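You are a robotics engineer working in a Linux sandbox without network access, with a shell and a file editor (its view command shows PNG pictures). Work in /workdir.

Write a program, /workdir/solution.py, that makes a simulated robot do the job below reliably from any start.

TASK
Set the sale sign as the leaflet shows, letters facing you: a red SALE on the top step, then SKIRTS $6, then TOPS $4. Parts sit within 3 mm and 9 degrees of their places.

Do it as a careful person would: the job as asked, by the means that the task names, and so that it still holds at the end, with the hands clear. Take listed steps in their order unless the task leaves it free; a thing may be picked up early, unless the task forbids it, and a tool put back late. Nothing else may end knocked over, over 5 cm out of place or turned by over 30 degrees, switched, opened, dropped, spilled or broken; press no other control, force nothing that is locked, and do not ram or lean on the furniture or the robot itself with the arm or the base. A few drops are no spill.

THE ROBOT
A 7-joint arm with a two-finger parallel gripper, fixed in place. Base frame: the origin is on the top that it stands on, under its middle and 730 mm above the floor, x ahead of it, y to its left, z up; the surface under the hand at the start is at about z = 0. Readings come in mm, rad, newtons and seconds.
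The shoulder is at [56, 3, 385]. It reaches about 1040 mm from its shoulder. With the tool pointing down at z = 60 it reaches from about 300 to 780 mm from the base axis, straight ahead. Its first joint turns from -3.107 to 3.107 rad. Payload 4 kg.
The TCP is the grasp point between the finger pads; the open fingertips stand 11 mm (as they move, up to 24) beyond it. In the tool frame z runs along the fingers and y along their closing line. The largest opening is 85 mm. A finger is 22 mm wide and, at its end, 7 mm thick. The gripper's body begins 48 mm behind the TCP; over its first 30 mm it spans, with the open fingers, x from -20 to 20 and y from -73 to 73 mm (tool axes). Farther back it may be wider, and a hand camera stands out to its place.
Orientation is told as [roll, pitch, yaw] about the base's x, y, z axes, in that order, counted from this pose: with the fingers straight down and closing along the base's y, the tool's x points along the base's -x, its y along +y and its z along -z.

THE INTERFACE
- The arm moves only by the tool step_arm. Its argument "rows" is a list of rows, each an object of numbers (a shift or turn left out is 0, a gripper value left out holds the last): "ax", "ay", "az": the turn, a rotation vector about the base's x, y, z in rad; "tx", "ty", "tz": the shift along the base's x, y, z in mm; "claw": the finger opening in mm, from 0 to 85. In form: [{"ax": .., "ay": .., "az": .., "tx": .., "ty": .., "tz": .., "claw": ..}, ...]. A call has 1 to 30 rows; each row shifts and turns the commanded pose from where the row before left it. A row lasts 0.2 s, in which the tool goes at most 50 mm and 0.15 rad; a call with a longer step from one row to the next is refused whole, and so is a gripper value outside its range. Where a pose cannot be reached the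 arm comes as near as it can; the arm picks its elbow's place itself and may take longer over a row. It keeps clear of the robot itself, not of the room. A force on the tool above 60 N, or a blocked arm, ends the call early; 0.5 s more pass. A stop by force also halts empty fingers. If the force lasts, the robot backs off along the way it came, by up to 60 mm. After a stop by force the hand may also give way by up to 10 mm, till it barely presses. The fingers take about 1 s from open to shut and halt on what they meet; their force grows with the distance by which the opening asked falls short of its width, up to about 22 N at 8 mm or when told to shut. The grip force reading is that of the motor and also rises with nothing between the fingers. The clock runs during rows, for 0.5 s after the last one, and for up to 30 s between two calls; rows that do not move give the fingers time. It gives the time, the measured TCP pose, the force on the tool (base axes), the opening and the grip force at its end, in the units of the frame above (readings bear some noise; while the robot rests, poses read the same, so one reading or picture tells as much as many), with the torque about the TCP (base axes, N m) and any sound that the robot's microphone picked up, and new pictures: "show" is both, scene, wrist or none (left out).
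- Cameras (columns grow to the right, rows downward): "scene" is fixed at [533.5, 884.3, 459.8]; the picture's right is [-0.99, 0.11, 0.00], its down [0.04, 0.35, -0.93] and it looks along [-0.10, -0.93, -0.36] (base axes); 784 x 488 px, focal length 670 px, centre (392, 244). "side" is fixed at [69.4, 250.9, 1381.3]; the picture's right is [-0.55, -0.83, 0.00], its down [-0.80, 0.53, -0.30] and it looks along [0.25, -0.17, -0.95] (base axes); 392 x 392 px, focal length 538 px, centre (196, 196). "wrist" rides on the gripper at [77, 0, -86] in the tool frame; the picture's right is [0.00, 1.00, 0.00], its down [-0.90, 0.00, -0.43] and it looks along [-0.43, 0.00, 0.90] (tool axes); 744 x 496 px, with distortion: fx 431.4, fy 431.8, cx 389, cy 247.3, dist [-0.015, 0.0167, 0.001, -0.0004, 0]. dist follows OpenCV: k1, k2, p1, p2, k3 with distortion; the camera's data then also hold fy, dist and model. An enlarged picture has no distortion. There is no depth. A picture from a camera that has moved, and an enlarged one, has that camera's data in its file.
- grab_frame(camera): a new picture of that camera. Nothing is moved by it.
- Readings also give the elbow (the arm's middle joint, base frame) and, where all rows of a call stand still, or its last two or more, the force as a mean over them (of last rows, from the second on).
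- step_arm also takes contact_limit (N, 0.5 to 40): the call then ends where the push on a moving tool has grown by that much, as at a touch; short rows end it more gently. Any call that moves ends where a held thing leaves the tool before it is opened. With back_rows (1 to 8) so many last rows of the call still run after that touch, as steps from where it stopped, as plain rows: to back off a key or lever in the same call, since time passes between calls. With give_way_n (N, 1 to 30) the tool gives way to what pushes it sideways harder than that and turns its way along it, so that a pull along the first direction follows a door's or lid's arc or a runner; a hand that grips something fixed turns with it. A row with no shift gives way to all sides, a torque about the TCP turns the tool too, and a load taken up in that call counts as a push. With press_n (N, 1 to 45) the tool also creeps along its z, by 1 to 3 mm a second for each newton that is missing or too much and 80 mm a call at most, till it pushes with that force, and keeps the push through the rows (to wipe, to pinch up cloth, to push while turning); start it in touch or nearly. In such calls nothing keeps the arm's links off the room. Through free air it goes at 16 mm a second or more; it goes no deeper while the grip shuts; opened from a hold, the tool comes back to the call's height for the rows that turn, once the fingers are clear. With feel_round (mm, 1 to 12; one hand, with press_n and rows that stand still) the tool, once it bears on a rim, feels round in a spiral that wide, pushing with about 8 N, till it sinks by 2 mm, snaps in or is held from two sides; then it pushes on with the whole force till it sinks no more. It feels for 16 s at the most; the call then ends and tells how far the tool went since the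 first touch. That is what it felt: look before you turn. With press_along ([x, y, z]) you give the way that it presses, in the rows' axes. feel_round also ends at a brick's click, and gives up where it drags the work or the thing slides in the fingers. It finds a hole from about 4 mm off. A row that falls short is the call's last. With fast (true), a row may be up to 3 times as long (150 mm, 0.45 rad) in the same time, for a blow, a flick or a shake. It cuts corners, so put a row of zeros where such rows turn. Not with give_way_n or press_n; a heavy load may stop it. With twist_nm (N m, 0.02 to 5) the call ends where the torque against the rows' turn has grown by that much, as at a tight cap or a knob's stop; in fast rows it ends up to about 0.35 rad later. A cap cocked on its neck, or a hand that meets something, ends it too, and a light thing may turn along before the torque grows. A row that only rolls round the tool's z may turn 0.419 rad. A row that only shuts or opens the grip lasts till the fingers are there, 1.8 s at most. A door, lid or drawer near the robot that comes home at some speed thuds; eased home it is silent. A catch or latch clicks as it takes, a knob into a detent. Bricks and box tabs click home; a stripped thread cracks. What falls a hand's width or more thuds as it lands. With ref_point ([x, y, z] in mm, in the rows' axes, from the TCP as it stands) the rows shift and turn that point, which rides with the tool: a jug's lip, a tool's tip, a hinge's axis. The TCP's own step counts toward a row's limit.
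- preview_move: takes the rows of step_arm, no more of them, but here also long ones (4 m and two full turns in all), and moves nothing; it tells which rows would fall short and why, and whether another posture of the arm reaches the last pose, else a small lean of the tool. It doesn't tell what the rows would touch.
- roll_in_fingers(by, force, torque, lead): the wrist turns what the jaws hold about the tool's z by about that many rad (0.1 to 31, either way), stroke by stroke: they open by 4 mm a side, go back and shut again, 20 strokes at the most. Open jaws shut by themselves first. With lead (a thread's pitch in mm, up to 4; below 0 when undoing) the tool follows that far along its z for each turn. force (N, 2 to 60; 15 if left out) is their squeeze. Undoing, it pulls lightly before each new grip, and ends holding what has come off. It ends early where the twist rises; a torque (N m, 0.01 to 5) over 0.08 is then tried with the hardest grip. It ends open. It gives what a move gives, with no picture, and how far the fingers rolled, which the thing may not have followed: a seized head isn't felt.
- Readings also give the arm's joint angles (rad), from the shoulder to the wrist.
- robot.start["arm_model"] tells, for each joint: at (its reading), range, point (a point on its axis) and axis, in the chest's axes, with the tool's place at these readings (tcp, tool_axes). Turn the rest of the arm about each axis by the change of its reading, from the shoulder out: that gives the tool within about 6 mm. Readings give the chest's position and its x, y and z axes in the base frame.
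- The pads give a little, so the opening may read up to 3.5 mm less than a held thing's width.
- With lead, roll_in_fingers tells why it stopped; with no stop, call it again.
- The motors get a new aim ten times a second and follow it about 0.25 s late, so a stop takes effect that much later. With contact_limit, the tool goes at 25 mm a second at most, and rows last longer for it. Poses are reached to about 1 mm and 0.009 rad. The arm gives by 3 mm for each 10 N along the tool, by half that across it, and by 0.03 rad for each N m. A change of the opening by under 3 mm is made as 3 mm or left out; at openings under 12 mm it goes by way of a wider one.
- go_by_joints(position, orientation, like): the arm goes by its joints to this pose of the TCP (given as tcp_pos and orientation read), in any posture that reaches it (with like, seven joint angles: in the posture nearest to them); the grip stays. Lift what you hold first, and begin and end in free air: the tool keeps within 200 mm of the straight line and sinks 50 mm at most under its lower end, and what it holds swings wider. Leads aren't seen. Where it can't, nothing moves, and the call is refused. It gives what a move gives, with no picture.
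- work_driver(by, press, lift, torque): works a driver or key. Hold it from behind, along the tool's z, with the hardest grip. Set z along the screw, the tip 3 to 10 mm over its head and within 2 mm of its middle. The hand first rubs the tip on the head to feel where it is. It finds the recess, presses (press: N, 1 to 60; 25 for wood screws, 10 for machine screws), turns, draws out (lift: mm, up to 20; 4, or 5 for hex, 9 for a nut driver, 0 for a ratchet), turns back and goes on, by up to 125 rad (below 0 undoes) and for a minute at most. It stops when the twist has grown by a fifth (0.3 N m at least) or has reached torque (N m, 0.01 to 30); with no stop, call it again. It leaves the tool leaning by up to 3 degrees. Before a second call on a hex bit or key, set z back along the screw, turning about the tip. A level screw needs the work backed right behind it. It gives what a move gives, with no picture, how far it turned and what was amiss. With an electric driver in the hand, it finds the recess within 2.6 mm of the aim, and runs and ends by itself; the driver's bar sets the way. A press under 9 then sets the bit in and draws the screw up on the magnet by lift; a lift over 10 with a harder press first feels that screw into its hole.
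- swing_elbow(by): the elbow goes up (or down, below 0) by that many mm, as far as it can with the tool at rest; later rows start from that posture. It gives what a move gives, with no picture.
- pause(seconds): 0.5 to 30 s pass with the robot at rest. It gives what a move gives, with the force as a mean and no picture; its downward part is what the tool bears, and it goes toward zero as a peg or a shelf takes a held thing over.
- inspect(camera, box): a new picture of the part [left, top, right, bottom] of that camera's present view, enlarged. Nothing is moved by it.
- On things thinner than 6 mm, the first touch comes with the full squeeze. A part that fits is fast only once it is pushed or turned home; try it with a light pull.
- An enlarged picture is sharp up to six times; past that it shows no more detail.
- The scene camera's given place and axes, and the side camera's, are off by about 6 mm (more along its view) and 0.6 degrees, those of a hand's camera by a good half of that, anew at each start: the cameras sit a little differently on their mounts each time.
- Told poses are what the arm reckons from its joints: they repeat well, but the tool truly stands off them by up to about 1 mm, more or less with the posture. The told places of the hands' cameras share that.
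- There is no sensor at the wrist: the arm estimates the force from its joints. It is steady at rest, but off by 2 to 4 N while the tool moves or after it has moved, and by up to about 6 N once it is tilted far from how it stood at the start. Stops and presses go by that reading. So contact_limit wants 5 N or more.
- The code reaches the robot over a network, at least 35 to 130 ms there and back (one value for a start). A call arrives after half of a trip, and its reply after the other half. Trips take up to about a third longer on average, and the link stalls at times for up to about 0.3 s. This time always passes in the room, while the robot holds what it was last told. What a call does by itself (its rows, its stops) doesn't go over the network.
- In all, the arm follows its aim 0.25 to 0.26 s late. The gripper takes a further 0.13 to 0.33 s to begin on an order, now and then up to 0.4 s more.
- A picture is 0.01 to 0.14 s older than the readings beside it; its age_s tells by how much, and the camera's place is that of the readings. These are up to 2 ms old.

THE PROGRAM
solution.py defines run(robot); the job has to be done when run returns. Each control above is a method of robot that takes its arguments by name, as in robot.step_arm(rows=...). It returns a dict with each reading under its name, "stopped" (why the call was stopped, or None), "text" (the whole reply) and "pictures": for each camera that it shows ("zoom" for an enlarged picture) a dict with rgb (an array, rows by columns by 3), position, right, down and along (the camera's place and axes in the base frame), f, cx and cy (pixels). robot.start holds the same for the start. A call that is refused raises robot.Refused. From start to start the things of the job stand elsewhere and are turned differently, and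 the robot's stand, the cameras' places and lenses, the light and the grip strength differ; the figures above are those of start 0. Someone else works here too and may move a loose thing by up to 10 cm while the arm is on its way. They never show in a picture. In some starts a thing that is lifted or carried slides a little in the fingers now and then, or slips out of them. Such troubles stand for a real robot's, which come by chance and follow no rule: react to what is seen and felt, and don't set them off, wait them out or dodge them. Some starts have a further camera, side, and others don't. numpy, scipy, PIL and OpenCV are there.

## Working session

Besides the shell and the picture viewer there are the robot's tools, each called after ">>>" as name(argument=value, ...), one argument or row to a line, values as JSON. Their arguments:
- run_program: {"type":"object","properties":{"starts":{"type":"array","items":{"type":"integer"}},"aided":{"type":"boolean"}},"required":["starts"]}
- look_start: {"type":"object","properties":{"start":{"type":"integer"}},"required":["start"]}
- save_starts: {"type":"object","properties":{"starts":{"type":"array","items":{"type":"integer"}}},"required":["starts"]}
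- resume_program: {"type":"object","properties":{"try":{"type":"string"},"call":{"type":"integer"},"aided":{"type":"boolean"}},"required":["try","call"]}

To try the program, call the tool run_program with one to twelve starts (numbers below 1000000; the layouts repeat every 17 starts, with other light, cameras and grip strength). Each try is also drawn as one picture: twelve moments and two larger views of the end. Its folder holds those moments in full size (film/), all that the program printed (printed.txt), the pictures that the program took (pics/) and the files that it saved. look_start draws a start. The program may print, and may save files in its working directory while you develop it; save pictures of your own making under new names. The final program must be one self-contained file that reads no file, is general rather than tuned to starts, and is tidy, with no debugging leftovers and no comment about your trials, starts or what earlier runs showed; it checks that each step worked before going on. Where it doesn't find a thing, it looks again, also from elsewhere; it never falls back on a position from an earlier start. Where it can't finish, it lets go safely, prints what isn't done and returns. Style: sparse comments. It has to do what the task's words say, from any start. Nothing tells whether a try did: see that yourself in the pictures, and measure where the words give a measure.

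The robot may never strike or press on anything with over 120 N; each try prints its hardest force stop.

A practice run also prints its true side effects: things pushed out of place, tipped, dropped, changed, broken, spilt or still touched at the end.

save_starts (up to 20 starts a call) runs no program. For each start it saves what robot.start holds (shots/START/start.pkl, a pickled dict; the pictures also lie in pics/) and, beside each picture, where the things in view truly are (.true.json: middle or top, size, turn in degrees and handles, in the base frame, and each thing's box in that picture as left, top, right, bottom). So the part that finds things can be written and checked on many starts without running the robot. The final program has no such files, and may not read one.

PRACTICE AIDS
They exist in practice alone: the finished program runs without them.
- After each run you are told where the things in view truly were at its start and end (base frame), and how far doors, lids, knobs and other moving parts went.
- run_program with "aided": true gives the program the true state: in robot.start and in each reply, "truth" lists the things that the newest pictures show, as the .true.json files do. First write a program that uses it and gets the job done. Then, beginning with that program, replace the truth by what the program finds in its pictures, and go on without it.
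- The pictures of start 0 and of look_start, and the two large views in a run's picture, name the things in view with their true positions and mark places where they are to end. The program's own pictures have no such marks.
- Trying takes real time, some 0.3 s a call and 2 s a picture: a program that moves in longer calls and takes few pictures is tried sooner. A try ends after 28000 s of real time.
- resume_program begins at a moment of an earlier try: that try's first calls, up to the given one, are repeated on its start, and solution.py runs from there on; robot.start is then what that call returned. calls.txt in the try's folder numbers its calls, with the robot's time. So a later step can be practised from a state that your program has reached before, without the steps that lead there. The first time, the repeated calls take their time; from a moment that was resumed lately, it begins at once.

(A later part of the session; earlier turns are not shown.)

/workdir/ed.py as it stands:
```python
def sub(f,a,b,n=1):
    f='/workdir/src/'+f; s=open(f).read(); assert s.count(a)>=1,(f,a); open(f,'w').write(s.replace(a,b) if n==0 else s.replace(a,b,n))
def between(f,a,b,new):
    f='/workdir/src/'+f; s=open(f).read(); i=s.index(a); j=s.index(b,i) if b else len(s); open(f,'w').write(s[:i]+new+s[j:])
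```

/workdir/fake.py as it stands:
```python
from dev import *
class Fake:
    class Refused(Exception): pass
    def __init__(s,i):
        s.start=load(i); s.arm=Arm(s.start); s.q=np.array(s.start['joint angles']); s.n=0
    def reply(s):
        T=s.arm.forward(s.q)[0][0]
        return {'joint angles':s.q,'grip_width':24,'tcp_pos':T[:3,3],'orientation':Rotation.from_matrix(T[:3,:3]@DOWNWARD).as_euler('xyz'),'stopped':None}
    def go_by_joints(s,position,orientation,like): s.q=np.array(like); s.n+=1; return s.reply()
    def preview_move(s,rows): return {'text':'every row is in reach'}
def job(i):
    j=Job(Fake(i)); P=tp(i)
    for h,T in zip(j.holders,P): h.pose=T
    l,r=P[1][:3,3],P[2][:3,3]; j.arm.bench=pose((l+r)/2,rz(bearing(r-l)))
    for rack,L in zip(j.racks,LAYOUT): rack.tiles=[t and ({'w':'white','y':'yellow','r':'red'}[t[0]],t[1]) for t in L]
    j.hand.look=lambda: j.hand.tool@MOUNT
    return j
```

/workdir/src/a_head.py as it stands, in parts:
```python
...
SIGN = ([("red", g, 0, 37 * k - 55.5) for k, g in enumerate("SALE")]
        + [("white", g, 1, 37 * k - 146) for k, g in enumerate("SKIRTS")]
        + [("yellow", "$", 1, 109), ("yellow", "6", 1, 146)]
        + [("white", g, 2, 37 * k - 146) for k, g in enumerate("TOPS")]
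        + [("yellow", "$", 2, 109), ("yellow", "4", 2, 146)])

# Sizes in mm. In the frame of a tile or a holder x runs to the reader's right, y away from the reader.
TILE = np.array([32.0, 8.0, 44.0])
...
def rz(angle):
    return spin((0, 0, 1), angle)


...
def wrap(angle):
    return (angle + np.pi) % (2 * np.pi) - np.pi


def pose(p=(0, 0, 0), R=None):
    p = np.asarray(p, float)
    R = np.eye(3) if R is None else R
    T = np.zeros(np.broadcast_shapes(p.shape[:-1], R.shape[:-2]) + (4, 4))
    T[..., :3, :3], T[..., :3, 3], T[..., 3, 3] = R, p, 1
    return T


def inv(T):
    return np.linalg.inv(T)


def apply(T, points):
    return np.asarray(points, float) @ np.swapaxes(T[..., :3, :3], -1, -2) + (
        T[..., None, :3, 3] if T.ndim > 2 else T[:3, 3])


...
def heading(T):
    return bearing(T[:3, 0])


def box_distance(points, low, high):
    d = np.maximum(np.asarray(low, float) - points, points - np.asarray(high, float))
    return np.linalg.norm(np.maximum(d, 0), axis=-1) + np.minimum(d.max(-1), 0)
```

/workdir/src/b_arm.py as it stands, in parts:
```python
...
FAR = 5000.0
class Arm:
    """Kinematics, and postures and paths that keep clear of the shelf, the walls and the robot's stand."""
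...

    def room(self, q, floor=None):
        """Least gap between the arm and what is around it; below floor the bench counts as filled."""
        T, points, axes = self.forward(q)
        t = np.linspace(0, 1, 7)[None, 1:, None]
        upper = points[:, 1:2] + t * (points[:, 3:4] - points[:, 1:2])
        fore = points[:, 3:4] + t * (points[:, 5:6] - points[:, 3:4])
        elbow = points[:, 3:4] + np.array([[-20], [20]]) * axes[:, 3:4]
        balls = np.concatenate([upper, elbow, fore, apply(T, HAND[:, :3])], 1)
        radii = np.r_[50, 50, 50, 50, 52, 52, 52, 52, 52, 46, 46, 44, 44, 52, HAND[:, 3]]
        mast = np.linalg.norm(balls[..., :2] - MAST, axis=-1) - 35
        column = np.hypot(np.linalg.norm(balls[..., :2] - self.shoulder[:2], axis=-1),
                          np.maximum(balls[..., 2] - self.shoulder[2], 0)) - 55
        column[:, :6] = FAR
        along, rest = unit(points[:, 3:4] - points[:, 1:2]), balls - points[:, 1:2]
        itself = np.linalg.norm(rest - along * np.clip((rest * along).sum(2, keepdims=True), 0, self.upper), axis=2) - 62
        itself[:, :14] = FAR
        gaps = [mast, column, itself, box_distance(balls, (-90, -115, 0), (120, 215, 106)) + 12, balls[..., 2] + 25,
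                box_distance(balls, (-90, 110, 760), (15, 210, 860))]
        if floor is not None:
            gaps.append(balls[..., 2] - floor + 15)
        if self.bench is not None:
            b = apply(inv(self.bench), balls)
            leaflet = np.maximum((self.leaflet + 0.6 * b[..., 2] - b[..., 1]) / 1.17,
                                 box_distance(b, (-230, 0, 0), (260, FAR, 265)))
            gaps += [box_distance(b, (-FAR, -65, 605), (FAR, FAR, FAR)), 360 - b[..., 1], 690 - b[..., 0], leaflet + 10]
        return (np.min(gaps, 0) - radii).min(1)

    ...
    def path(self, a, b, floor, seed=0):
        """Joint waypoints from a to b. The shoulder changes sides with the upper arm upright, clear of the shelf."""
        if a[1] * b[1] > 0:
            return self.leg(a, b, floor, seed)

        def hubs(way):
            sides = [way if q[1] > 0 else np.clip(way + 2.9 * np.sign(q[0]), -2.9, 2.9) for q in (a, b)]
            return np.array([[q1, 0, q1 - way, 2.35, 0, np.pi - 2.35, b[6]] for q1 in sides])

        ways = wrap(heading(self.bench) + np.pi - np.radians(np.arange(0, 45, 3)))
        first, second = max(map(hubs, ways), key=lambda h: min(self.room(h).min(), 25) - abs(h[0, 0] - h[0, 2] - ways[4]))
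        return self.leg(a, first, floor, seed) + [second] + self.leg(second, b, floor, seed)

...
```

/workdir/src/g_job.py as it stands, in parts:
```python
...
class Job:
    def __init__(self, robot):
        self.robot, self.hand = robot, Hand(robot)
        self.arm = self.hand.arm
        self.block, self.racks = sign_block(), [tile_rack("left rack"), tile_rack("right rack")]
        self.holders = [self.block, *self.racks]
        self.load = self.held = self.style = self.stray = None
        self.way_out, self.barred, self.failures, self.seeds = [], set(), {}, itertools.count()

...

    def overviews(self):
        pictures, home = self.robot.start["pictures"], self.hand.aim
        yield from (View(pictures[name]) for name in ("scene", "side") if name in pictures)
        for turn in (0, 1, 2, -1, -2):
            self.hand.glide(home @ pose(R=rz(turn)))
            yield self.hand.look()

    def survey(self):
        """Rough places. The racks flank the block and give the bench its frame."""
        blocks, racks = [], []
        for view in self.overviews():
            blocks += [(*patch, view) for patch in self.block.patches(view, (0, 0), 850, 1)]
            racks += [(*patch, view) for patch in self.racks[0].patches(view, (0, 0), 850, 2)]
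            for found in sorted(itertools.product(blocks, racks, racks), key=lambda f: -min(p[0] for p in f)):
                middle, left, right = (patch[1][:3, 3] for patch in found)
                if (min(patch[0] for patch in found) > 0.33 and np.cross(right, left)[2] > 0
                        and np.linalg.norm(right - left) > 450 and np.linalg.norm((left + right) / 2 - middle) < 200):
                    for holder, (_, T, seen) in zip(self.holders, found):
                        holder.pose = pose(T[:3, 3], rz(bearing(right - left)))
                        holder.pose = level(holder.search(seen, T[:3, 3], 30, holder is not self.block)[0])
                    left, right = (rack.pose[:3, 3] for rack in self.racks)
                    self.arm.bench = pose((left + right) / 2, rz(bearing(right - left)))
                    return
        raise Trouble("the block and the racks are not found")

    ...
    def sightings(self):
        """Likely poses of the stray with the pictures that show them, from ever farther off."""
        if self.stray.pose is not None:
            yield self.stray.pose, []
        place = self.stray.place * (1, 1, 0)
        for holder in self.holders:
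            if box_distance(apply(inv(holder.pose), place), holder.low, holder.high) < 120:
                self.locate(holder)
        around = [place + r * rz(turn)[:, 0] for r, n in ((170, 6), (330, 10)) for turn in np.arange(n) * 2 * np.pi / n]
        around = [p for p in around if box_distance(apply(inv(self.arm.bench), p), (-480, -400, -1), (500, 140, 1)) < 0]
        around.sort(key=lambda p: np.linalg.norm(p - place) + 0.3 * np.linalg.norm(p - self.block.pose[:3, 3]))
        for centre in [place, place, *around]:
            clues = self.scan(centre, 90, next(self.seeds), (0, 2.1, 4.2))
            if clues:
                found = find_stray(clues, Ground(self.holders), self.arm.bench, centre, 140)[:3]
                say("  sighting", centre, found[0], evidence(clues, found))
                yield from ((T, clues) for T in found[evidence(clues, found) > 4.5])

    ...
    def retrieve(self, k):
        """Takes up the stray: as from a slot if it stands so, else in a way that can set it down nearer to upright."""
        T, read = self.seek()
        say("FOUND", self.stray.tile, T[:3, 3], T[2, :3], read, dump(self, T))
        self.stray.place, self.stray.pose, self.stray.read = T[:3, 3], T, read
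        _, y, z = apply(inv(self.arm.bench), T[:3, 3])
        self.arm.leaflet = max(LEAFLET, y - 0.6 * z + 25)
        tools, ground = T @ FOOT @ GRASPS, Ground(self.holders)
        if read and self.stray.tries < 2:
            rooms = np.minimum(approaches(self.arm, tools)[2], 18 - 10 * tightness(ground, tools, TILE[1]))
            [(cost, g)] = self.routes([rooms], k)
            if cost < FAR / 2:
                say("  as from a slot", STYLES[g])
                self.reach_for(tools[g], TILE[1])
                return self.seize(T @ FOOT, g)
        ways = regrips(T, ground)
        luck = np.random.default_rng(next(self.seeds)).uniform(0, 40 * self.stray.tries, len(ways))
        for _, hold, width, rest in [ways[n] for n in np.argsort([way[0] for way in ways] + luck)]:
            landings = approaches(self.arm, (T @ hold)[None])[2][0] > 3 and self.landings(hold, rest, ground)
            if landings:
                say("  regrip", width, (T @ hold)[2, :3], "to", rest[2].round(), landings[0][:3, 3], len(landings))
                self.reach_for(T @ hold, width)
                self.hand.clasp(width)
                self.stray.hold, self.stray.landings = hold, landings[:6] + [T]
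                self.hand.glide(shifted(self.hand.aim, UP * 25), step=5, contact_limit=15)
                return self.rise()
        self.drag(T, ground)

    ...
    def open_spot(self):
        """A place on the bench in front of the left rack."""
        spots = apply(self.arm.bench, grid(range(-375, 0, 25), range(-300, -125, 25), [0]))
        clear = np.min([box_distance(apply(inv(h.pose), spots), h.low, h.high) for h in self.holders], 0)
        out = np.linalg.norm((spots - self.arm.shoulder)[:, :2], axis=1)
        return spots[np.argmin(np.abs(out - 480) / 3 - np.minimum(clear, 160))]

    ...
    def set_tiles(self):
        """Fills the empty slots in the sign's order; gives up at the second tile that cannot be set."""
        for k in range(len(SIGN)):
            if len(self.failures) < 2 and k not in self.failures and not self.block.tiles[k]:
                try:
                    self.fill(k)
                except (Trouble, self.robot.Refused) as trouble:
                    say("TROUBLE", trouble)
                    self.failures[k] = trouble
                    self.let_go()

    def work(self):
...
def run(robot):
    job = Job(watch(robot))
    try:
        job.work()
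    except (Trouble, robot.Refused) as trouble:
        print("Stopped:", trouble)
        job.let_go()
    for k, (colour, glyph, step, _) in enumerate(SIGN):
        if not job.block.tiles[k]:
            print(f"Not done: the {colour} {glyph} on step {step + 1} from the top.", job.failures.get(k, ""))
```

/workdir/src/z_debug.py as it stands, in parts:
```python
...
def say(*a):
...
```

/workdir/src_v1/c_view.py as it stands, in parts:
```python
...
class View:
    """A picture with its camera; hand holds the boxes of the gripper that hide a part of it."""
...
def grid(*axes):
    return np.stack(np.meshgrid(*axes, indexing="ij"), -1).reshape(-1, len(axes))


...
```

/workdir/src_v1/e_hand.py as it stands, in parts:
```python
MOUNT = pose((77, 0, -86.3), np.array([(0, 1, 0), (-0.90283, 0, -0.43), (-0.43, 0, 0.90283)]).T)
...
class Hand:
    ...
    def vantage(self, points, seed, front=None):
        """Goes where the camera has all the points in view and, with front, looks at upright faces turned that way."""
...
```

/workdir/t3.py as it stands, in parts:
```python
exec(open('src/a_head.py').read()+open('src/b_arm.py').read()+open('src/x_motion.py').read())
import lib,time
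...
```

>>> run_program(
  starts=[70,71,72,73,74,75,76,77,78,79],
  aided=true,
)

```text
start 70: the program ran to its end; ended at 954 s after 490 calls; force stops 0; side effects: none; picture: runs/023_start70/film.png
truly, at the start (base frame, mm): sign block middle [389.0, 143.0, 28.0], turned -90.0 degrees; letter tile middle [273.0, -119.0, 27.0], turned -95.0 degrees; letter tile middle [331.0, -124.0, 27.0], turned -95.0 degrees; letter tile middle [328.0, -166.0, 27.0], turned -95.0 degrees; letter tile middle [389.0, -128.0, 27.0], turned -95.0 degrees; letter tile middle [390.0, 486.0, 27.0], turned -87.0 degrees; letter tile middle [330.0, 525.0, 27.0], turned -87.0 degrees; letter tile middle [388.0, 529.0, 27.0], turned -87.0 degrees; letter tile middle [277.0, 436.0, 27.0], turned -87.0 degrees; letter tile middle [266.0, -205.0, 27.0], turned -95.0 degrees; letter tile middle [279.0, 393.0, 27.0], turned -87.0 degrees; price tile middle [334.0, -81.0, 27.0], turned -95.0 degrees; price tile middle [337.0, 397.0, 27.0], turned -87.0 degrees; letter tile middle [393.0, 443.0, 27.0], turned -87.0 degrees; letter tile middle [277.0, -76.0, 27.0], turned -95.0 degrees; letter tile middle [385.0, -171.0, 27.0], turned -95.0 degrees
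truly, at the end (base frame, mm): sign block middle [389.0, 143.0, 28.0], turned -90.0 degrees; letter tile middle [439.0, 198.0, 67.0], turned -90.0 degrees; letter tile middle [439.0, 162.0, 67.0], turned -90.0 degrees; letter tile middle [439.0, 124.0, 67.0], turned -91.0 degrees; letter tile middle [438.0, 87.0, 67.0], turned -90.0 degrees; letter tile middle [388.0, 104.0, 47.0], turned -90.0 degrees; letter tile middle [389.0, 252.0, 47.0], turned -91.0 degrees; letter tile middle [389.0, 215.0, 47.0], turned -91.0 degrees; letter tile middle [389.0, 178.0, 47.0], turned -90.0 degrees; letter tile middle [339.0, 290.0, 27.0], turned -90.0 degrees; letter tile middle [390.0, 289.0, 47.0], turned -90.0 degrees; price tile middle [338.0, 35.0, 27.0], turned -91.0 degrees; price tile middle [388.0, -2.0, 47.0], turned -90.0 degrees; letter tile middle [389.0, 141.0, 47.0], turned -90.0 degrees; letter tile middle [340.0, 253.0, 27.0], turned -91.0 degrees; letter tile middle [339.0, 215.0, 27.0], turned -90.0 degrees

start 71: the program ran to its end; ended at 1279 s after 590 calls; force stops 0; side effects: none; picture: runs/023_start71/film.png
truly, at the start (base frame, mm): sign block middle [369.0, -166.0, 28.0], turned -145.0 degrees; letter tile middle [101.0, -290.0, 27.0], turned -135.0 degrees; letter tile middle [142.0, -331.0, 27.0], turned -135.0 degrees; letter tile middle [112.0, -362.0, 27.0], turned -135.0 degrees; letter tile middle [183.0, -372.0, 27.0], turned -135.0 degrees; letter tile middle [614.0, 54.0, 27.0], turned -133.0 degrees; letter tile middle [601.0, 125.0, 27.0], turned -133.0 degrees; letter tile middle [644.0, 86.0, 27.0], turned -133.0 degrees; letter tile middle [500.0, 102.0, 27.0], turned -133.0 degrees; letter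 tile middle [41.0, -351.0, 27.0], turned -135.0 degrees; letter tile middle [471.0, 70.0, 27.0], turned -133.0 degrees; price tile middle [173.0, -301.0, 27.0], turned -135.0 degrees; price tile middle [513.0, 31.0, 27.0], turned -133.0 degrees; letter tile middle [585.0, 23.0, 27.0], turned -133.0 degrees; letter tile middle [132.0, -260.0, 27.0], turned -135.0 degrees; letter tile middle [153.0, -403.0, 27.0], turned -135.0 degrees
truly, at the end (base frame, mm): sign block middle [369.0, -166.0, 28.0], turned -145.0 degrees; letter tile middle [443.0, -175.0, 67.0], turned -144.0 degrees; letter tile middle [413.0, -197.0, 67.0], turned -145.0 degrees; letter tile middle [383.0, -217.0, 67.0], turned -145.0 degrees; letter tile middle [352.0, -239.0, 67.0], turned -145.0 degrees; letter tile middle [338.0, -189.0, 47.0], turned -145.0 degrees; letter tile middle [458.0, -103.0, 47.0], turned -145.0 degrees; letter tile middle [428.0, -125.0, 47.0], turned -144.0 degrees; letter tile middle [398.0, -146.0, 47.0], turned -145.0 degrees; letter tile middle [459.0, -41.0, 27.0], turned -145.0 degrees; letter tile middle [487.0, -82.0, 47.0], turned -144.0 degrees; price tile middle [251.0, -189.0, 27.0], turned -145.0 degrees; price tile middle [250.0, -250.0, 47.0], turned -145.0 degrees; letter tile middle [367.0, -167.0, 47.0], turned -145.0 degrees; letter tile middle [429.0, -62.0, 27.0], turned -145.0 degrees; letter tile middle [399.0, -84.0, 27.0], turned -145.0 degrees

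start 72: the program ran to its end; ended at 30 s after 13 calls; force stops 0; side effects: none; picture: runs/023_start72/film.png
truly, at the start (base frame, mm): sign block middle [415.0, -82.0, 28.0], turned -131.0 degrees; letter tile middle [172.0, -220.0, 27.0], turned -135.0 degrees; letter tile middle [213.0, -261.0, 27.0], turned -135.0 degrees; letter tile middle [183.0, -291.0, 27.0], turned -135.0 degrees; letter tile middle [254.0, -302.0, 27.0], turned -135.0 degrees; letter tile middle [680.0, 123.0, 27.0], turned -141.0 degrees; letter tile middle [677.0, 195.0, 27.0], turned -141.0 degrees; letter tile middle [714.0, 150.0, 27.0], turned -141.0 degrees; letter tile middle [574.0, 185.0, 27.0], turned -141.0 degrees; letter tile middle [111.0, -280.0, 27.0], turned -135.0 degrees; letter tile middle [541.0, 158.0, 27.0], turned -141.0 degrees; price tile middle [244.0, -230.0, 27.0], turned -135.0 degrees; price tile middle [577.0, 113.0, 27.0], turned -141.0 degrees; letter tile middle [647.0, 95.0, 27.0], turned -141.0 degrees; letter tile middle [203.0, -189.0, 27.0], turned -135.0 degrees; letter tile middle [224.0, -332.0, 27.0], turned -135.0 degrees
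truly, at the end (base frame, mm): sign block middle [415.0, -82.0, 28.0], turned -131.0 degrees; letter tile middle [172.0, -220.0, 27.0], turned -135.0 degrees; letter tile middle [213.0, -261.0, 27.0], turned -135.0 degrees; letter tile middle [183.0, -291.0, 27.0], turned -135.0 degrees; letter tile middle [254.0, -302.0, 27.0], turned -135.0 degrees; letter tile middle [680.0, 123.0, 27.0], turned -141.0 degrees; letter tile middle [677.0, 195.0, 27.0], turned -141.0 degrees; letter tile middle [714.0, 150.0, 27.0], turned -141.0 degrees; letter tile middle [574.0, 185.0, 27.0], turned -141.0 degrees; letter tile middle [111.0, -280.0, 27.0], turned -135.0 degrees; letter tile middle [541.0, 158.0, 27.0], turned -141.0 degrees; price tile middle [244.0, -230.0, 27.0], turned -135.0 degrees; price tile middle [577.0, 113.0, 27.0], turned -141.0 degrees; letter tile middle [647.0, 95.0, 27.0], turned -141.0 degrees; letter tile middle [203.0, -189.0, 27.0], turned -135.0 degrees; letter tile middle [224.0, -332.0, 27.0], turned -135.0 degrees
Stopped: the block and the racks are not found
Not done: the red S on step 1 from the top. 
Not done: the red A on step 1 from the top. 
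Not done: the red L on step 1 from the top. 
Not done: the red E on step 1 from the top. 
Not done: the white S on step 2 from the top. 
Not done: the white K on step 2 from the top. 
Not done: the white I on step 2 from the top. 
Not done: the white R on step 2 from the top. 
Not done: the white T on step 2 from the top. 
Not done: the white S on step 2 from the top. 
Not done: the yellow $ on step 2 from the top. 
Not done: the yellow 6 on step 2 from the top. 
Not done: the white T on step 3 from the top. 
Not done: the white O on step 3 from the top. 
Not done: the white P on step 3 from the top. 
Not done: the white S on step 3 from the top. 
Not done: the yellow $ on step 3 from the top. 
Not done: the yellow 4 on step 3 from the top.

start 73: the program ran to its end; ended at 28 s after 13 calls; force stops 0; side effects: none; picture: runs/023_start73/film.png
truly, at the start (base frame, mm): sign block middle [389.0, 158.0, 28.0], turned -89.0 degrees; letter tile middle [268.0, -133.0, 27.0], turned -86.0 degrees; letter tile middle [326.0, -129.0, 27.0], turned -86.0 degrees; letter tile middle [329.0, -172.0, 27.0], turned -86.0 degrees; letter tile middle [384.0, -125.0, 27.0], turned -86.0 degrees; letter tile middle [403.0, 468.0, 27.0], turned -90.0 degrees; letter tile middle [346.0, 512.0, 27.0], turned -90.0 degrees; letter tile middle [404.0, 511.0, 27.0], turned -90.0 degrees; letter tile middle [287.0, 426.0, 27.0], turned -90.0 degrees; letter tile middle [274.0, -219.0, 27.0], turned -86.0 degrees; letter tile middle [287.0, 383.0, 27.0], turned -90.0 degrees; price tile middle [323.0, -86.0, 27.0], turned -86.0 degrees; price tile middle [345.0, 383.0, 27.0], turned -90.0 degrees; letter tile middle [403.0, 425.0, 27.0], turned -90.0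 degrees; letter tile middle [265.0, -90.0, 27.0], turned -86.0 degrees; letter tile middle [387.0, -168.0, 27.0], turned -86.0 degrees
truly, at the end (base frame, mm): sign block middle [389.0, 158.0, 28.0], turned -89.0 degrees; letter tile middle [268.0, -133.0, 27.0], turned -86.0 degrees; letter tile middle [326.0, -129.0, 27.0], turned -86.0 degrees; letter tile middle [329.0, -172.0, 27.0], turned -86.0 degrees; letter tile middle [384.0, -125.0, 27.0], turned -86.0 degrees; letter tile middle [403.0, 468.0, 27.0], turned -90.0 degrees; letter tile middle [346.0, 512.0, 27.0], turned -90.0 degrees; letter tile middle [404.0, 511.0, 27.0], turned -90.0 degrees; letter tile middle [287.0, 426.0, 27.0], turned -90.0 degrees; letter tile middle [274.0, -219.0, 27.0], turned -86.0 degrees; letter tile middle [287.0, 383.0, 27.0], turned -90.0 degrees; price tile middle [323.0, -86.0, 27.0], turned -86.0 degrees; price tile middle [345.0, 383.0, 27.0], turned -90.0 degrees; letter tile middle [403.0, 425.0, 27.0], turned -90.0 degrees; letter tile middle [265.0, -90.0, 27.0], turned -86.0 degrees; letter tile middle [387.0, -168.0, 27.0], turned -86.0 degrees
Stopped: the block and the racks are not found
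Not done: the red S on step 1 from the top. 
Not done: the red A on step 1 from the top. 
Not done: the red L on step 1 from the top. 
Not done: the red E on step 1 from the top. 
Not done: the white S on step 2 from the top. 
Not done: the white K on step 2 from the top. 
Not done: the white I on step 2 from the top. 
Not done: the white R on step 2 from the top. 
Not done: the white T on step 2 from the top. 
Not done: the white S on step 2 from the top. 
Not done: the yellow $ on step 2 from the top. 
Not done: the yellow 6 on step 2 from the top. 
Not done: the white T on step 3 from the top. 
Not done: the white O on step 3 from the top. 
Not done: the white P on step 3 from the top. 
Not done: the white S on step 3 from the top. 
Not done: the yellow $ on step 3 from the top. 
Not done: the yellow 4 on step 3 from the top.

start 74: the program ran to its end; ended at 1800 s after 804 calls; force stops 0; side effects: sign tile is still touched; picture: runs/023_start74/film.png
truly, at the start (base frame, mm): sign block middle [373.0, 160.0, 28.0], turned -93.0 degrees; letter tile middle [277.0, -134.0, 27.0], turned -90.0 degrees; letter tile middle [335.0, -134.0, 27.0], turned -90.0 degrees; letter tile middle [335.0, -177.0, 27.0], turned -90.0 degrees; letter tile middle [393.0, -134.0, 27.0], turned -90.0 degrees; letter tile middle [389.0, 467.0, 27.0], turned -93.0 degrees; letter tile middle [333.0, 512.0, 27.0], turned -93.0 degrees; letter tile middle [391.0, 510.0, 27.0], turned -93.0 degrees; letter tile middle [271.0, 429.0, 27.0], turned -93.0 degrees; letter tile middle [277.0, -220.0, 27.0], turned -90.0 degrees; letter tile middle [269.0, 386.0, 27.0], turned -93.0 degrees; price tile middle [335.0, -91.0, 27.0], turned -90.0 degrees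; price tile middle [327.0, 383.0, 27.0], turned -93.0 degrees; letter tile middle [387.0, 424.0, 27.0], turned -93.0 degrees; letter tile middle [277.0, -91.0, 27.0], turned -90.0 degrees; letter tile middle [393.0, -177.0, 27.0], turned -90.0 degrees
truly, at the end (base frame, mm): sign block middle [372.0, 160.0, 28.0], turned -93.0 degrees; letter tile middle [425.0, 213.0, 67.0], turned -93.0 degrees; letter tile middle [423.0, 176.0, 67.0], turned -93.0 degrees; letter tile middle [421.0, 140.0, 67.0], turned -93.0 degrees; letter tile middle [419.0, 103.0, 67.0], turned -92.0 degrees; letter tile middle [371.0, 121.0, 47.0], turned -93.0 degrees; letter tile middle [377.0, 270.0, 47.0], turned -93.0 degrees; letter tile middle [376.0, 232.0, 47.0], turned -92.0 degrees; letter tile middle [374.0, 196.0, 47.0], turned -93.0 degrees; letter tile middle [329.0, 308.0, 27.0], turned -93.0 degrees; letter tile middle [378.0, 306.0, 47.0], turned -92.0 degrees; price tile middle [335.0, -91.0, 27.0], turned -90.0 degrees; price tile middle [366.0, 15.0, 47.0], turned -92.0 degrees; letter tile middle [372.0, 159.0, 47.0], turned -92.0 degrees; letter tile middle [276.0, -91.0, 42.0], turned -90.0 degrees; letter tile middle [393.0, -176.0, 27.0], turned -90.0 degrees
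practice cap

start 75: the program ran to its end; ended at 1351 s after 661 calls; force stops 0; side effects: none; picture: runs/023_start75/film.png
truly, at the start (base frame, mm): sign block middle [417.0, -137.0, 28.0], turned -139.0 degrees; letter tile middle [133.0, -234.0, 27.0], turned -137.0 degrees; letter tile middle [173.0, -276.0, 27.0], turned -137.0 degrees; letter tile middle [142.0, -306.0, 27.0], turned -137.0 degrees; letter tile middle [213.0, -318.0, 27.0], turned -137.0 degrees; letter tile middle [643.0, 78.0, 27.0], turned -140.0 degrees; letter tile middle [639.0, 150.0, 27.0], turned -140.0 degrees; letter tile middle [676.0, 105.0, 27.0], turned -140.0 degrees; letter tile middle [536.0, 140.0, 27.0], turned -140.0 degrees; letter tile middle [71.0, -293.0, 27.0], turned -137.0 degrees; letter tile middle [503.0, 112.0, 27.0], turned -140.0 degrees; price tile middle [205.0, -247.0, 27.0], turned -137.0 degrees; price tile middle [540.0, 68.0, 27.0], turned -140.0 degrees; letter tile middle [610.0, 50.0, 27.0], turned -140.0 degrees; letter tile middle [165.0, -204.0, 27.0], turned -137.0 degrees; letter tile middle [182.0, -348.0, 27.0], turned -137.0 degrees
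truly, at the end (base frame, mm): sign block middle [417.0, -138.0, 28.0], turned -139.0 degrees; letter tile middle [492.0, -140.0, 67.0], turned -139.0 degrees; letter tile middle [463.0, -163.0, 67.0], turned -139.0 degrees; letter tile middle [436.0, -188.0, 67.0], turned -139.0 degrees; letter tile middle [408.0, -212.0, 67.0], turned -139.0 degrees; letter tile middle [387.0, -164.0, 47.0], turned -139.0 degrees; letter tile middle [500.0, -67.0, 47.0], turned -139.0 degrees; letter tile middle [471.0, -91.0, 47.0], turned -139.0 degrees; letter tile middle [443.0, -115.0, 47.0], turned -139.0 degrees; letter tile middle [495.0, -5.0, 27.0], turned -139.0 degrees; letter tile middle [528.0, -43.0, 47.0], turned -139.0 degrees; price tile middle [301.0, -170.0, 27.0], turned -139.0 degrees; price tile middle [306.0, -233.0, 47.0], turned -139.0 degrees; letter tile middle [415.0, -139.0, 47.0], turned -139.0 degrees; letter tile middle [466.0, -29.0, 27.0], turned -139.0 degrees; letter tile middle [439.0, -53.0, 27.0], turned -139.0 degrees

start 76: the program ran to its end; ended at 30 s after 13 calls; force stops 0; side effects: none; picture: runs/023_start76/film.png
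truly, at the start (base frame, mm): sign block middle [357.0, -152.0, 28.0], turned -137.0 degrees; letter tile middle [101.0, -290.0, 27.0], turned -135.0 degrees; letter tile middle [142.0, -331.0, 27.0], turned -135.0 degrees; letter tile middle [112.0, -362.0, 27.0], turned -135.0 degrees; letter tile middle [183.0, -372.0, 27.0], turned -135.0 degrees; letter tile middle [621.0, 53.0, 27.0], turned -137.0 degrees; letter tile middle [613.0, 125.0, 27.0], turned -137.0 degrees; letter tile middle [652.0, 82.0, 27.0], turned -137.0 degrees; letter tile middle [510.0, 109.0, 27.0], turned -137.0 degrees; letter tile middle [41.0, -351.0, 27.0], turned -135.0 degrees; letter tile middle [479.0, 79.0, 27.0], turned -137.0 degrees; price tile middle [173.0, -301.0, 27.0], turned -135.0 degrees; price tile middle [518.0, 37.0, 27.0], turned -137.0 degrees; letter tile middle [589.0, 24.0, 27.0], turned -137.0 degrees; letter tile middle [132.0, -260.0, 27.0], turned -135.0 degrees; letter tile middle [153.0, -403.0, 27.0], turned -135.0 degrees
truly, at the end (base frame, mm): sign block middle [357.0, -152.0, 28.0], turned -137.0 degrees; letter tile middle [101.0, -290.0, 27.0], turned -135.0 degrees; letter tile middle [142.0, -331.0, 27.0], turned -135.0 degrees; letter tile middle [112.0, -362.0, 27.0], turned -135.0 degrees; letter tile middle [183.0, -372.0, 27.0], turned -135.0 degrees; letter tile middle [621.0, 53.0, 27.0], turned -137.0 degrees; letter tile middle [613.0, 125.0, 27.0], turned -137.0 degrees; letter tile middle [652.0, 82.0, 27.0], turned -137.0 degrees; letter tile middle [510.0, 109.0, 27.0], turned -137.0 degrees; letter tile middle [41.0, -351.0, 27.0], turned -135.0 degrees; letter tile middle [479.0, 79.0, 27.0], turned -137.0 degrees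; price tile middle [173.0, -301.0, 27.0], turned -135.0 degrees; price tile middle [518.0, 37.0, 27.0], turned -137.0 degrees; letter tile middle [589.0, 24.0, 27.0], turned -137.0 degrees; letter tile middle [132.0, -260.0, 27.0], turned -135.0 degrees; letter tile middle [153.0, -403.0, 27.0], turned -135.0 degrees
Stopped: the block and the racks are not found
Not done: the red S on step 1 from the top. 
Not done: the red A on step 1 from the top. 
Not done: the red L on step 1 from the top. 
Not done: the red E on step 1 from the top. 
Not done: the white S on step 2 from the top. 
Not done: the white K on step 2 from the top. 
Not done: the white I on step 2 from the top. 
Not done: the white R on step 2 from the top. 
Not done: the white T on step 2 from the top. 
Not done: the white S on step 2 from the top. 
Not done: the yellow $ on step 2 from the top. 
Not done: the yellow 6 on step 2 from the top. 
Not done: the white T on step 3 from the top. 
Not done: the white O on step 3 from the top. 
Not done: the white P on step 3 from the top. 
Not done: the white S on step 3 from the top. 
Not done: the yellow $ on step 3 from the top. 
Not done: the yellow 4 on step 3 from the top.

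start 77: the program ran to its end; ended at 29 s after 13 calls; force stops 0; side effects: none; picture: runs/023_start77/film.png
truly, at the start (base frame, mm): sign block middle [395.0, 158.0, 28.0], turned -94.0 degrees; letter tile middle [255.0, -133.0, 27.0], turned -89.0 degrees; letter tile middle [313.0, -132.0, 27.0], turned -89.0 degrees; letter tile middle [314.0, -175.0, 27.0], turned -89.0 degrees; letter tile middle [371.0, -131.0, 27.0], turned -89.0 degrees; letter tile middle [388.0, 476.0, 27.0], turned -90.0 degrees; letter tile middle [330.0, 518.0, 27.0], turned -90.0 degrees; letter tile middle [388.0, 519.0, 27.0], turned -90.0 degrees; letter tile middle [272.0, 432.0, 27.0], turned -90.0 degrees; letter tile middle [256.0, -219.0, 27.0], turned -89.0 degrees; letter tile middle [272.0, 389.0, 27.0], turned -90.0 degrees; price tile middle [312.0, -89.0, 27.0], turned -89.0 degrees; price tile middle [330.0, 389.0, 27.0], turned -90.0 degrees; letter tile middle [388.0, 433.0, 27.0], turned -90.0 degrees; letter tile middle [254.0, -90.0, 27.0], turned -89.0 degrees; letter tile middle [372.0, -174.0, 27.0], turned -89.0 degrees
truly, at the end (base frame, mm): sign block middle [395.0, 158.0, 28.0], turned -94.0 degrees; letter tile middle [255.0, -133.0, 27.0], turned -89.0 degrees; letter tile middle [313.0, -132.0, 27.0], turned -89.0 degrees; letter tile middle [314.0, -175.0, 27.0], turned -89.0 degrees; letter tile middle [371.0, -131.0, 27.0], turned -89.0 degrees; letter tile middle [388.0, 476.0, 27.0], turned -90.0 degrees; letter tile middle [330.0, 518.0, 27.0], turned -90.0 degrees; letter tile middle [388.0, 519.0, 27.0], turned -90.0 degrees; letter tile middle [272.0, 432.0, 27.0], turned -90.0 degrees; letter tile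 middle [256.0, -219.0, 27.0], turned -89.0 degrees; letter tile middle [272.0, 389.0, 27.0], turned -90.0 degrees; price tile middle [312.0, -89.0, 27.0], turned -89.0 degrees; price tile middle [330.0, 389.0, 27.0], turned -90.0 degrees; letter tile middle [388.0, 433.0, 27.0], turned -90.0 degrees; letter tile middle [254.0, -90.0, 27.0], turned -89.0 degrees; letter tile middle [372.0, -174.0, 27.0], turned -89.0 degrees
Stopped: the block and the racks are not found
Not done: the red S on step 1 from the top. 
Not done: the red A on step 1 from the top. 
Not done: the red L on step 1 from the top. 
Not done: the red E on step 1 from the top. 
Not done: the white S on step 2 from the top. 
Not done: the white K on step 2 from the top. 
Not done: the white I on step 2 from the top. 
Not done: the white R on step 2 from the top. 
Not done: the white T on step 2 from the top. 
Not done: the white S on step 2 from the top. 
Not done: the yellow $ on step 2 from the top. 
Not done: the yellow 6 on step 2 from the top. 
Not done: the white T on step 3 from the top. 
Not done: the white O on step 3 from the top. 
Not done: the white P on step 3 from the top. 
Not done: the white S on step 3 from the top. 
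Not done: the yellow $ on step 3 from the top. 
Not done: the yellow 4 on step 3 from the top.

start 78: the program ran to its end; ended at 1778 s after 801 calls; force stops 0; side effects: none; picture: runs/023_start78/film.png
truly, at the start (base frame, mm): sign block middle [435.0, -12.0, 28.0], turned -147.0 degrees; letter tile middle [172.0, -149.0, 27.0], turned -135.0 degrees; letter tile middle [213.0, -190.0, 27.0], turned -135.0 degrees; letter tile middle [183.0, -220.0, 27.0], turned -135.0 degrees; letter tile middle [254.0, -231.0, 27.0], turned -135.0 degrees; letter tile middle [685.0, 198.0, 27.0], turned -140.0 degrees; letter tile middle [680.0, 270.0, 27.0], turned -140.0 degrees; letter tile middle [718.0, 226.0, 27.0], turned -140.0 degrees; letter tile middle [577.0, 259.0, 27.0], turned -140.0 degrees; letter tile middle [111.0, -210.0, 27.0], turned -135.0 degrees; letter tile middle [544.0, 232.0, 27.0], turned -140.0 degrees; price tile middle [244.0, -159.0, 27.0], turned -135.0 degrees; price tile middle [582.0, 187.0, 27.0], turned -140.0 degrees; letter tile middle [652.0, 171.0, 27.0], turned -140.0 degrees; letter tile middle [203.0, -118.0, 27.0], turned -135.0 degrees; letter tile middle [224.0, -261.0, 27.0], turned -135.0 degrees
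truly, at the end (base frame, mm): sign block middle [435.0, -11.0, 28.0], turned -146.0 degrees; letter tile middle [509.0, -22.0, 67.0], turned -146.0 degrees; letter tile middle [478.0, -43.0, 67.0], turned -146.0 degrees; letter tile middle [447.0, -63.0, 67.0], turned -146.0 degrees; letter tile middle [416.0, -83.0, 67.0], turned -146.0 degrees; letter tile middle [403.0, -33.0, 47.0], turned -147.0 degrees; letter tile middle [526.0, 49.0, 47.0], turned -146.0 degrees; letter tile middle [495.0, 29.0, 47.0], turned -146.0 degrees; letter tile middle [464.0, 8.0, 47.0], turned -146.0 degrees; letter tile middle [529.0, 111.0, 27.0], turned -146.0 degrees; letter tile middle [557.0, 69.0, 47.0], turned -147.0 degrees; price tile middle [316.0, -29.0, 27.0], turned -146.0 degrees; price tile middle [313.0, -91.0, 47.0], turned -146.0 degrees; letter tile middle [434.0, -12.0, 47.0], turned -146.0 degrees; letter tile middle [498.0, 90.0, 27.0], turned -146.0 degrees; letter tile middle [467.0, 70.0, 27.0], turned -147.0 degrees
practice cap

start 79: the program ran to its end; ended at 31 s after 13 calls; force stops 0; side effects: none; picture: runs/023_start79/film.png
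truly, at the start (base frame, mm): sign block middle [431.0, -67.0, 28.0], turned -133.0 degrees; letter tile middle [158.0, -202.0, 27.0], turned -137.0 degrees; letter tile middle [197.0, -244.0, 27.0], turned -137.0 degrees; letter tile middle [166.0, -273.0, 27.0], turned -137.0 degrees; letter tile middle [237.0, -287.0, 27.0], turned -137.0 degrees; letter tile middle [682.0, 132.0, 27.0], turned -137.0 degrees; letter tile middle [673.0, 204.0, 27.0], turned -137.0 degrees; letter tile middle [713.0, 161.0, 27.0], turned -137.0 degrees; letter tile middle [571.0, 187.0, 27.0], turned -137.0 degrees; letter tile middle [95.0, -260.0, 27.0], turned -137.0 degrees; letter tile middle [540.0, 157.0, 27.0], turned -137.0 degrees; price tile middle [229.0, -215.0, 27.0], turned -137.0 degrees; price tile middle [580.0, 115.0, 27.0], turned -137.0 degrees; letter tile middle [651.0, 102.0, 27.0], turned -137.0 degrees; letter tile middle [190.0, -172.0, 27.0], turned -137.0 degrees; letter tile middle [205.0, -316.0, 27.0], turned -137.0 degrees
truly, at the end (base frame, mm): sign block middle [431.0, -67.0, 28.0], turned -133.0 degrees; letter tile middle [158.0, -202.0, 27.0], turned -137.0 degrees; letter tile middle [197.0, -244.0, 27.0], turned -137.0 degrees; letter tile middle [166.0, -273.0, 27.0], turned -137.0 degrees; letter tile middle [237.0, -287.0, 27.0], turned -137.0 degrees; letter tile middle [682.0, 132.0, 27.0], turned -137.0 degrees; letter tile middle [673.0, 204.0, 27.0], turned -137.0 degrees; letter tile middle [713.0, 161.0, 27.0], turned -137.0 degrees; letter tile middle [571.0, 187.0, 27.0], turned -137.0 degrees; letter tile middle [95.0, -260.0, 27.0], turned -137.0 degrees; letter tile middle [540.0, 157.0, 27.0], turned -137.0 degrees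; price tile middle [229.0, -215.0, 27.0], turned -137.0 degrees; price tile middle [580.0, 115.0, 27.0], turned -137.0 degrees; letter tile middle [651.0, 102.0, 27.0], turned -137.0 degrees; letter tile middle [190.0, -172.0, 27.0], turned -137.0 degrees; letter tile middle [205.0, -316.0, 27.0], turned -137.0 degrees
Stopped: the block and the racks are not found
Not done: the red S on step 1 from the top. 
Not done: the red A on step 1 from the top. 
Not done: the red L on step 1 from the top. 
Not done: the red E on step 1 from the top. 
Not done: the white S on step 2 from the top. 
Not done: the white K on step 2 from the top. 
Not done: the white I on step 2 from the top. 
Not done: the white R on step 2 from the top. 
Not done: the white T on step 2 from the top. 
Not done: the white S on step 2 from the top. 
Not done: the yellow $ on step 2 from the top. 
Not done: the yellow 6 on step 2 from the top. 
Not done: the white T on step 3 from the top. 
Not done: the white O on step 3 from the top. 
Not done: the white P on step 3 from the top. 
Not done: the white S on step 3 from the top. 
Not done: the yellow $ on step 3 from the top. 
Not done: the yellow 4 on step 3 from the top.
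```

```bash
cd /workdir; grep -l "blind" runs/023_*/log.txt | tr '\n' ' '; for s in 70 71 74 75 78; do f=runs/023_start$s/log.txt; echo "== $s drops $(grep -c DROPPED $f) found $(grep -c FOUND $f) sightings $(grep -c sighting $f)"; grep -E "SETBACK|TROUBLE|REFUSED|PREVIEW|touched|drag|above|blocked" $f | grep -v "SETBACK dropped" | sed 's/  */ /g' | cut -c1-130; done; python - <<'E'
import glob,cv2,numpy as np
rows=[]
for s in (72,73,76):
    fs=sorted(glob.glob(f'runs/023_start{s}/pics/*wrist.png'))[-5:]
    rows.append(np.hstack([cv2.resize(cv2.imread(f),(260,173),interpolation=cv2.INTER_AREA) for f in fs]))
cv2.imwrite('v/a.png',np.vstack(rows))
E
```

```text
runs/023_start72/log.txt runs/023_start73/log.txt runs/023_start76/log.txt runs/023_start77/log.txt runs/023_start79/log.txt == 70 drops 2 found 5 sightings 3
285 487s SETBACK the tile slipped out [360.90 50.30 155.00 | -123.3 127.6 4.0]
== 71 drops 2 found 8 sightings 4
175 278s SETBACK the tile slipped out [559.80 -44.90 160.60 | -68.1 166.5 -0.4]
215 393s SETBACK the tile slipped out [538.50 169.20 164.50 | -177.3 -30.0 1.8]
== 74 drops 7 found 18 sightings 11
3 4s REFUSED go_by_joints it found no way there; nothing moved
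3 4s REFUSED go_by_joints it found no way there; nothing moved
3 4s REFUSED go_by_joints it found no way there; nothing moved
144 333s SETBACK the tile slipped out [111.20 443.50 167.30 | -0.4 -179.9 -0.0]
250 629s SETBACK the tile slipped out [19.30 468.20 165.30 | 171.4 54.7 -0.2]
474 1099s SETBACK the tile slipped out [210.40 422.30 161.40 | -150.0 -99.1 0.0]
554 1251s SETBACK the tile slipped out [405.40 355.20 164.80 | 123.8 -129.7 0.7]
== 75 drops 5 found 10 sightings 5
85 213s SETBACK the fingers missed the tile [396.90 323.90 25.60 | -50.4 127.2 21.0]
== 78 drops 5 found 15 sightings 8
20 71s PREVIEW would fall short: row 6, 7 (row 6: the arm would meet the robot's body; short by 3.0 mm and 0.0 rad; no clear postu
20 71s SETBACK the place is out of reach [166.60 -153.30 164.40 | -57.2 138.4 16.8]
23 81s PREVIEW would fall short: row 7 (row 7: the arm would meet the robot's body; short by 18.0 mm and 0.0 rad; no clear posture
23 81s SETBACK the place is out of reach [167.10 -153.00 164.50 | -149.9 -62.5 -42.9]
25 82s PREVIEW would fall short: row 7 (row 7: the arm would meet the robot's body; short by 18.0 mm and 0.0 rad; no clear posture
25 82s SETBACK the place is out of reach [166.10 -153.80 165.30 | -146.9 -61.2 -47.7]
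635 1352s SETBACK the tile slipped out [316.80 -31.50 125.40 | 52.1 -172.0 0.1]
697 1520s SETBACK the tile slipped out [391.90 378.70 165.50 | 105.0 -97.9 43.1]
755 1677s SETBACK the tile slipped out [337.00 -16.30 166.70 | 83.2 -159.2 0.1]
801 1778s SETBACK the tile slipped out [353.80 -248.80 166.90 | -71.4 163.4 0.9]
```

View /workdir/v/a.png

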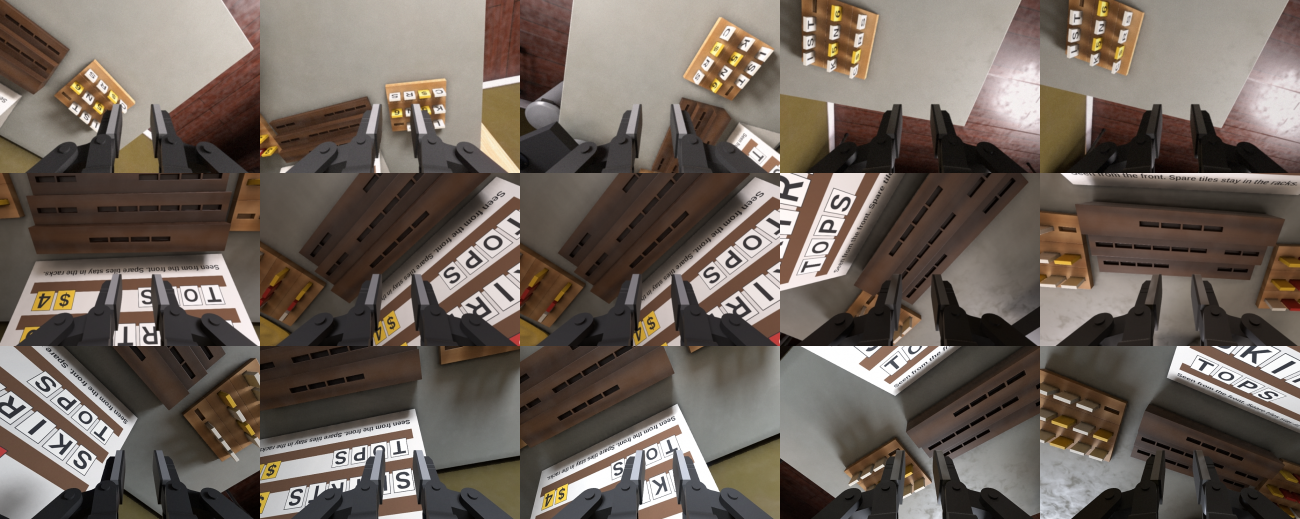

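```bash
cd /workdir; for s in 70 71 74 78; do f=runs/023_start$s/log.txt; echo "== $s"; grep -E "TAKE|regrip|as from|  grip|DROPPED|slipped|STOP.*left|SLIDE|PLACE" $f | sed 's/  */ /g' | grep -B5 "slipped" | grep -v "SETBACK" | cut -c1-90 | sed 's/the held thing left the tool.*/LEFT/' | paste -sd'|' | sed 's/|--|/\n/g'; done
```

```text
== 70
262 449s grip 8.20 32.80|269 458s PLACE ('white', 'T') block 12|273 468s TAKE ('white', 'O') right rack 0 for 13 [16 1] -13.20|280 480s grip 8.20 32.50|285 487s STOP go_by_joints LEFT
== 71
155 248s grip 7.90 39.80|161 254s PLACE ('white', 'T') block 8|165 264s TAKE ('white', 'S') left rack 9 for 9 [0 1] -18.00|171 273s grip 7.90 39.90|175 278s STOP go_by_joints LEFT|202 343s regrip 32.00 [-0. -0. -1.] to [0. 1. 0.] [405.69 306.93 4. ] 24|210 380s grip 31.90 40.10|215 393s STOP go_by_joints LEFT
== 74
104 232s grip 7.90 32.20|110 237s DROPPED ('red', 'L') 2 0.08 [ 355.3 -140.8 165.7]|130 283s regrip 32.00 [-0. -0. -1.] to [0. 1. 0.] [ 18.99 468.18 4. ] 23|138 317s grip 32.00 33.10|144 333s STOP go_by_joints LEFT
213 518s regrip 8.00 [-0.71 -0. -0.71] to [1. 0. 0.] [ 18.99 468.18 16. ] 7|219 539s grip 7.90 32.90|237 584s regrip 8.00 [-0. 0. -1.] to [1. 0. 0.] [ 18.99 468.18 16. ] 23|245 614s grip 7.90 32.30|250 629s STOP go_by_joints LEFT
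438 1006s regrip 32.00 [-0. 0. -1.] to [0. 0. 1.] [ 18.99 468.18 22. ] 23|444 1030s grip 32.40 33.00|462 1071s as from a slot [0 1]|470 1093s grip 7.90 32.50|474 1099s STOP go_by_joints LEFT
534 1223s grip 7.90 33.30|540 1229s PLACE ('white', 'R') block 7|544 1238s TAKE ('white', 'T') left rack 10 for 8 [0 1] -18.00|550 1247s grip 7.90 32.90|554 1251s STOP go_by_joints LEFT
== 78
597 1265s grip 32.10 37.90|619 1314s as from a slot [0 1]|627 1338s grip 8.00 37.30|634 1350s PLACE ('yellow', '$') block 16|635 1352s STOP step_arm stopped in row 2: LEFT|664 1423s regrip 32.00 [-0.26 -0. -0.97] to [0. 1. 0.] [393.01 361.81 4. ] 24|670 1449s grip 32.10 37.90|688 1489s regrip 32.00 [ 0.71 -0. -0.71] to [0. 0. 1.] [393.01 361.81 22. ] 19|695 1517s grip 32.10 38.00|697 1520s STOP step_arm stopped in row 4: LEFT|714 1560s regrip 32.00 [ 0.71 0. -0.71] to [0. 0. 1.] [393.01 361.81 22. ] 19|721 1590s grip 32.10 37.50|742 1640s as from a slot [0 1]|750 1664s grip 8.00 37.40|755 1677s STOP go_by_joints LEFT
780 1742s grip 8.00 38.10|786 1746s PLACE ('yellow', '$') block 16|790 1756s TAKE ('yellow', '4') right rack 2 for 17 [24 1] -25.40|797 1770s grip 8.00 37.90|801 1778s STOP go_by_joints LEFT
```

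```bash
cd /workdir; python - <<'E'
from ed import *
between('b_arm.py','        if self.bench is not None:\n','        return (np.min(gaps, 0)','''        b = self.on_bench(balls)
        leaflet = np.maximum((self.leaflet + 0.6 * b[..., 2] - b[..., 1]) / 1.17,
                             box_distance(b, (-230, 0, 0), (260, FAR, 265)))
        gaps += [box_distance(b, (-FAR, -65, 605), (FAR, FAR, FAR)), 360 - b[..., 1], 690 - b[..., 0], leaflet + 10]
''')
sub('b_arm.py','    def room(self, q, floor=None):','''    def on_bench(self, points):
        """Points in the bench's frame. Until that is known, its back is taken to be all around."""
        if self.bench is not None:
            return apply(inv(self.bench), points)
        out = np.linalg.norm(points[..., :2] - self.shoulder[:2], axis=-1)
        return np.stack([0 * out, out - 240, points[..., 2]], -1)

    def room(self, q, floor=None):''')
sub('b_arm.py','''        ways = wrap(heading(self.bench) + np.pi - np.radians(np.arange(0, 45, 3)))
''','''        left = np.pi / 2 if self.bench is None else heading(self.bench) + np.pi
        ways = wrap(left - np.radians(np.arange(0, 45, 3)))
''')
between('g_job.py','    def overviews(self):','    def survey(self):','''    def overviews(self):
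        """The fixed cameras' pictures; then more of them, and the hand's, with the arm in other places."""
        pictures = self.robot.start["pictures"]
        fixed = [name for name in ("scene", "side") if name in pictures]
        yield from (View(pictures[name]) for name in fixed)
        for seed, turn in enumerate((0, 0.5, 1, -0.5, -1, -1.4, -0.75, -0.25, 0.25, 0.75)):
            patch = grid((250, 600), (-130, 130), [0])
            view = self.hand.vantage(apply(pose(self.arm.shoulder * (1, 1, 0), rz(turn)), patch), seed)
            if view:
                yield from (View(self.robot.grab_frame(camera=name)["pictures"][name]) for name in fixed)
                yield view

''')
sub('g_job.py','range(-300, -125, 25)','range(-250, -125, 25)')
sub('g_job.py','np.abs(out - 480) / 3','np.abs(out - 470) / 3')
sub('g_job.py','''        _, y, z = apply(inv(self.arm.bench), T[:3, 3])''','''        _, y, z = self.arm.on_bench(T[:3, 3])''')
sub('g_job.py','''box_distance(apply(inv(self.arm.bench), p), (-480''','''box_distance(self.arm.on_bench(p), (-480''')
between('g_job.py','    for k, (colour, glyph, step, _) in enumerate(SIGN):\n        if not job',None,'''    missing = [f"{colour} {glyph} on the {STEPS[step]} step"
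               for (colour, glyph, step, _), tile in zip(SIGN, job.block.tiles) if not tile]
    if missing:
        print("Not done:", ", ".join(missing))
''')
sub('a_head.py','# Sizes in mm.','STEPS = ("top", "middle", "lowest")\n\n# Sizes in mm.')
sub('a_head.py','("yellow", "4", 2, 146)])\n\nSTEPS','("yellow", "4", 2, 146)])\nSTEPS')
sub('g_job.py','''                    say("TROUBLE", trouble)
                    self.failures[k] = trouble
''','''                    say("TROUBLE", trouble)
                    print(f"The {SIGN[k][0]} {SIGN[k][1]} cannot be set: {trouble}")
                    self.failures.add(k)
''')
sub('g_job.py','[], set(), {}, itertools.count()','[], set(), set(), itertools.count()')
E
cat > t52.py <<'E'
from fake import *
import time
from multiprocessing import Pool
def one(i):
    j=job(i); B=j.arm.bench; j.arm.bench=None; real=Arm(j.robot.start); real.bench=B
    j.robot.start['pictures']={}; t=time.time(); worst=[99]
    go=j.robot.go_by_joints
    def g(position,orientation,like):
        worst[0]=min(worst[0],real.room(np.linspace(j.robot.q,like,20)).min()); return go(position,orientation,like)
    j.robot.go_by_joints=g
    class V:
        def __init__(s,T): s.T=T
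    j.hand.look=lambda: V(j.hand.tool@MOUNT)
    vs=list(j.overviews()); seen=[]
    for h in j.holders:
        c=np.vstack([apply(h.pose,grid(*[np.linspace(a,b,5) for a,b in zip(h.low,h.high)]))]); best=0
        for v in vs:
            p=apply(inv(v.T),c); best=max(best,np.mean((np.abs(p[:,0]/p[:,2])<.86)&(p[:,1]/p[:,2]>-.57)&(p[:,1]/p[:,2]<.2)))
        seen.append(round(best,2))
    return i,len(vs),seen,'room %.0f start %.0f'%(worst[0],real.room(np.array(j.robot.start['joint angles']))[0]),'%.0fs'%(time.time()-t),np.mean([v.T[2,3] for v in vs]).round() if vs else 0
with Pool(2) as p:
    for s in p.imap(one,range(17)): print(*s,flush=True)
E
OMP_NUM_THREADS=1 timeout 560 python t52.py
```

```text
(no output)
```

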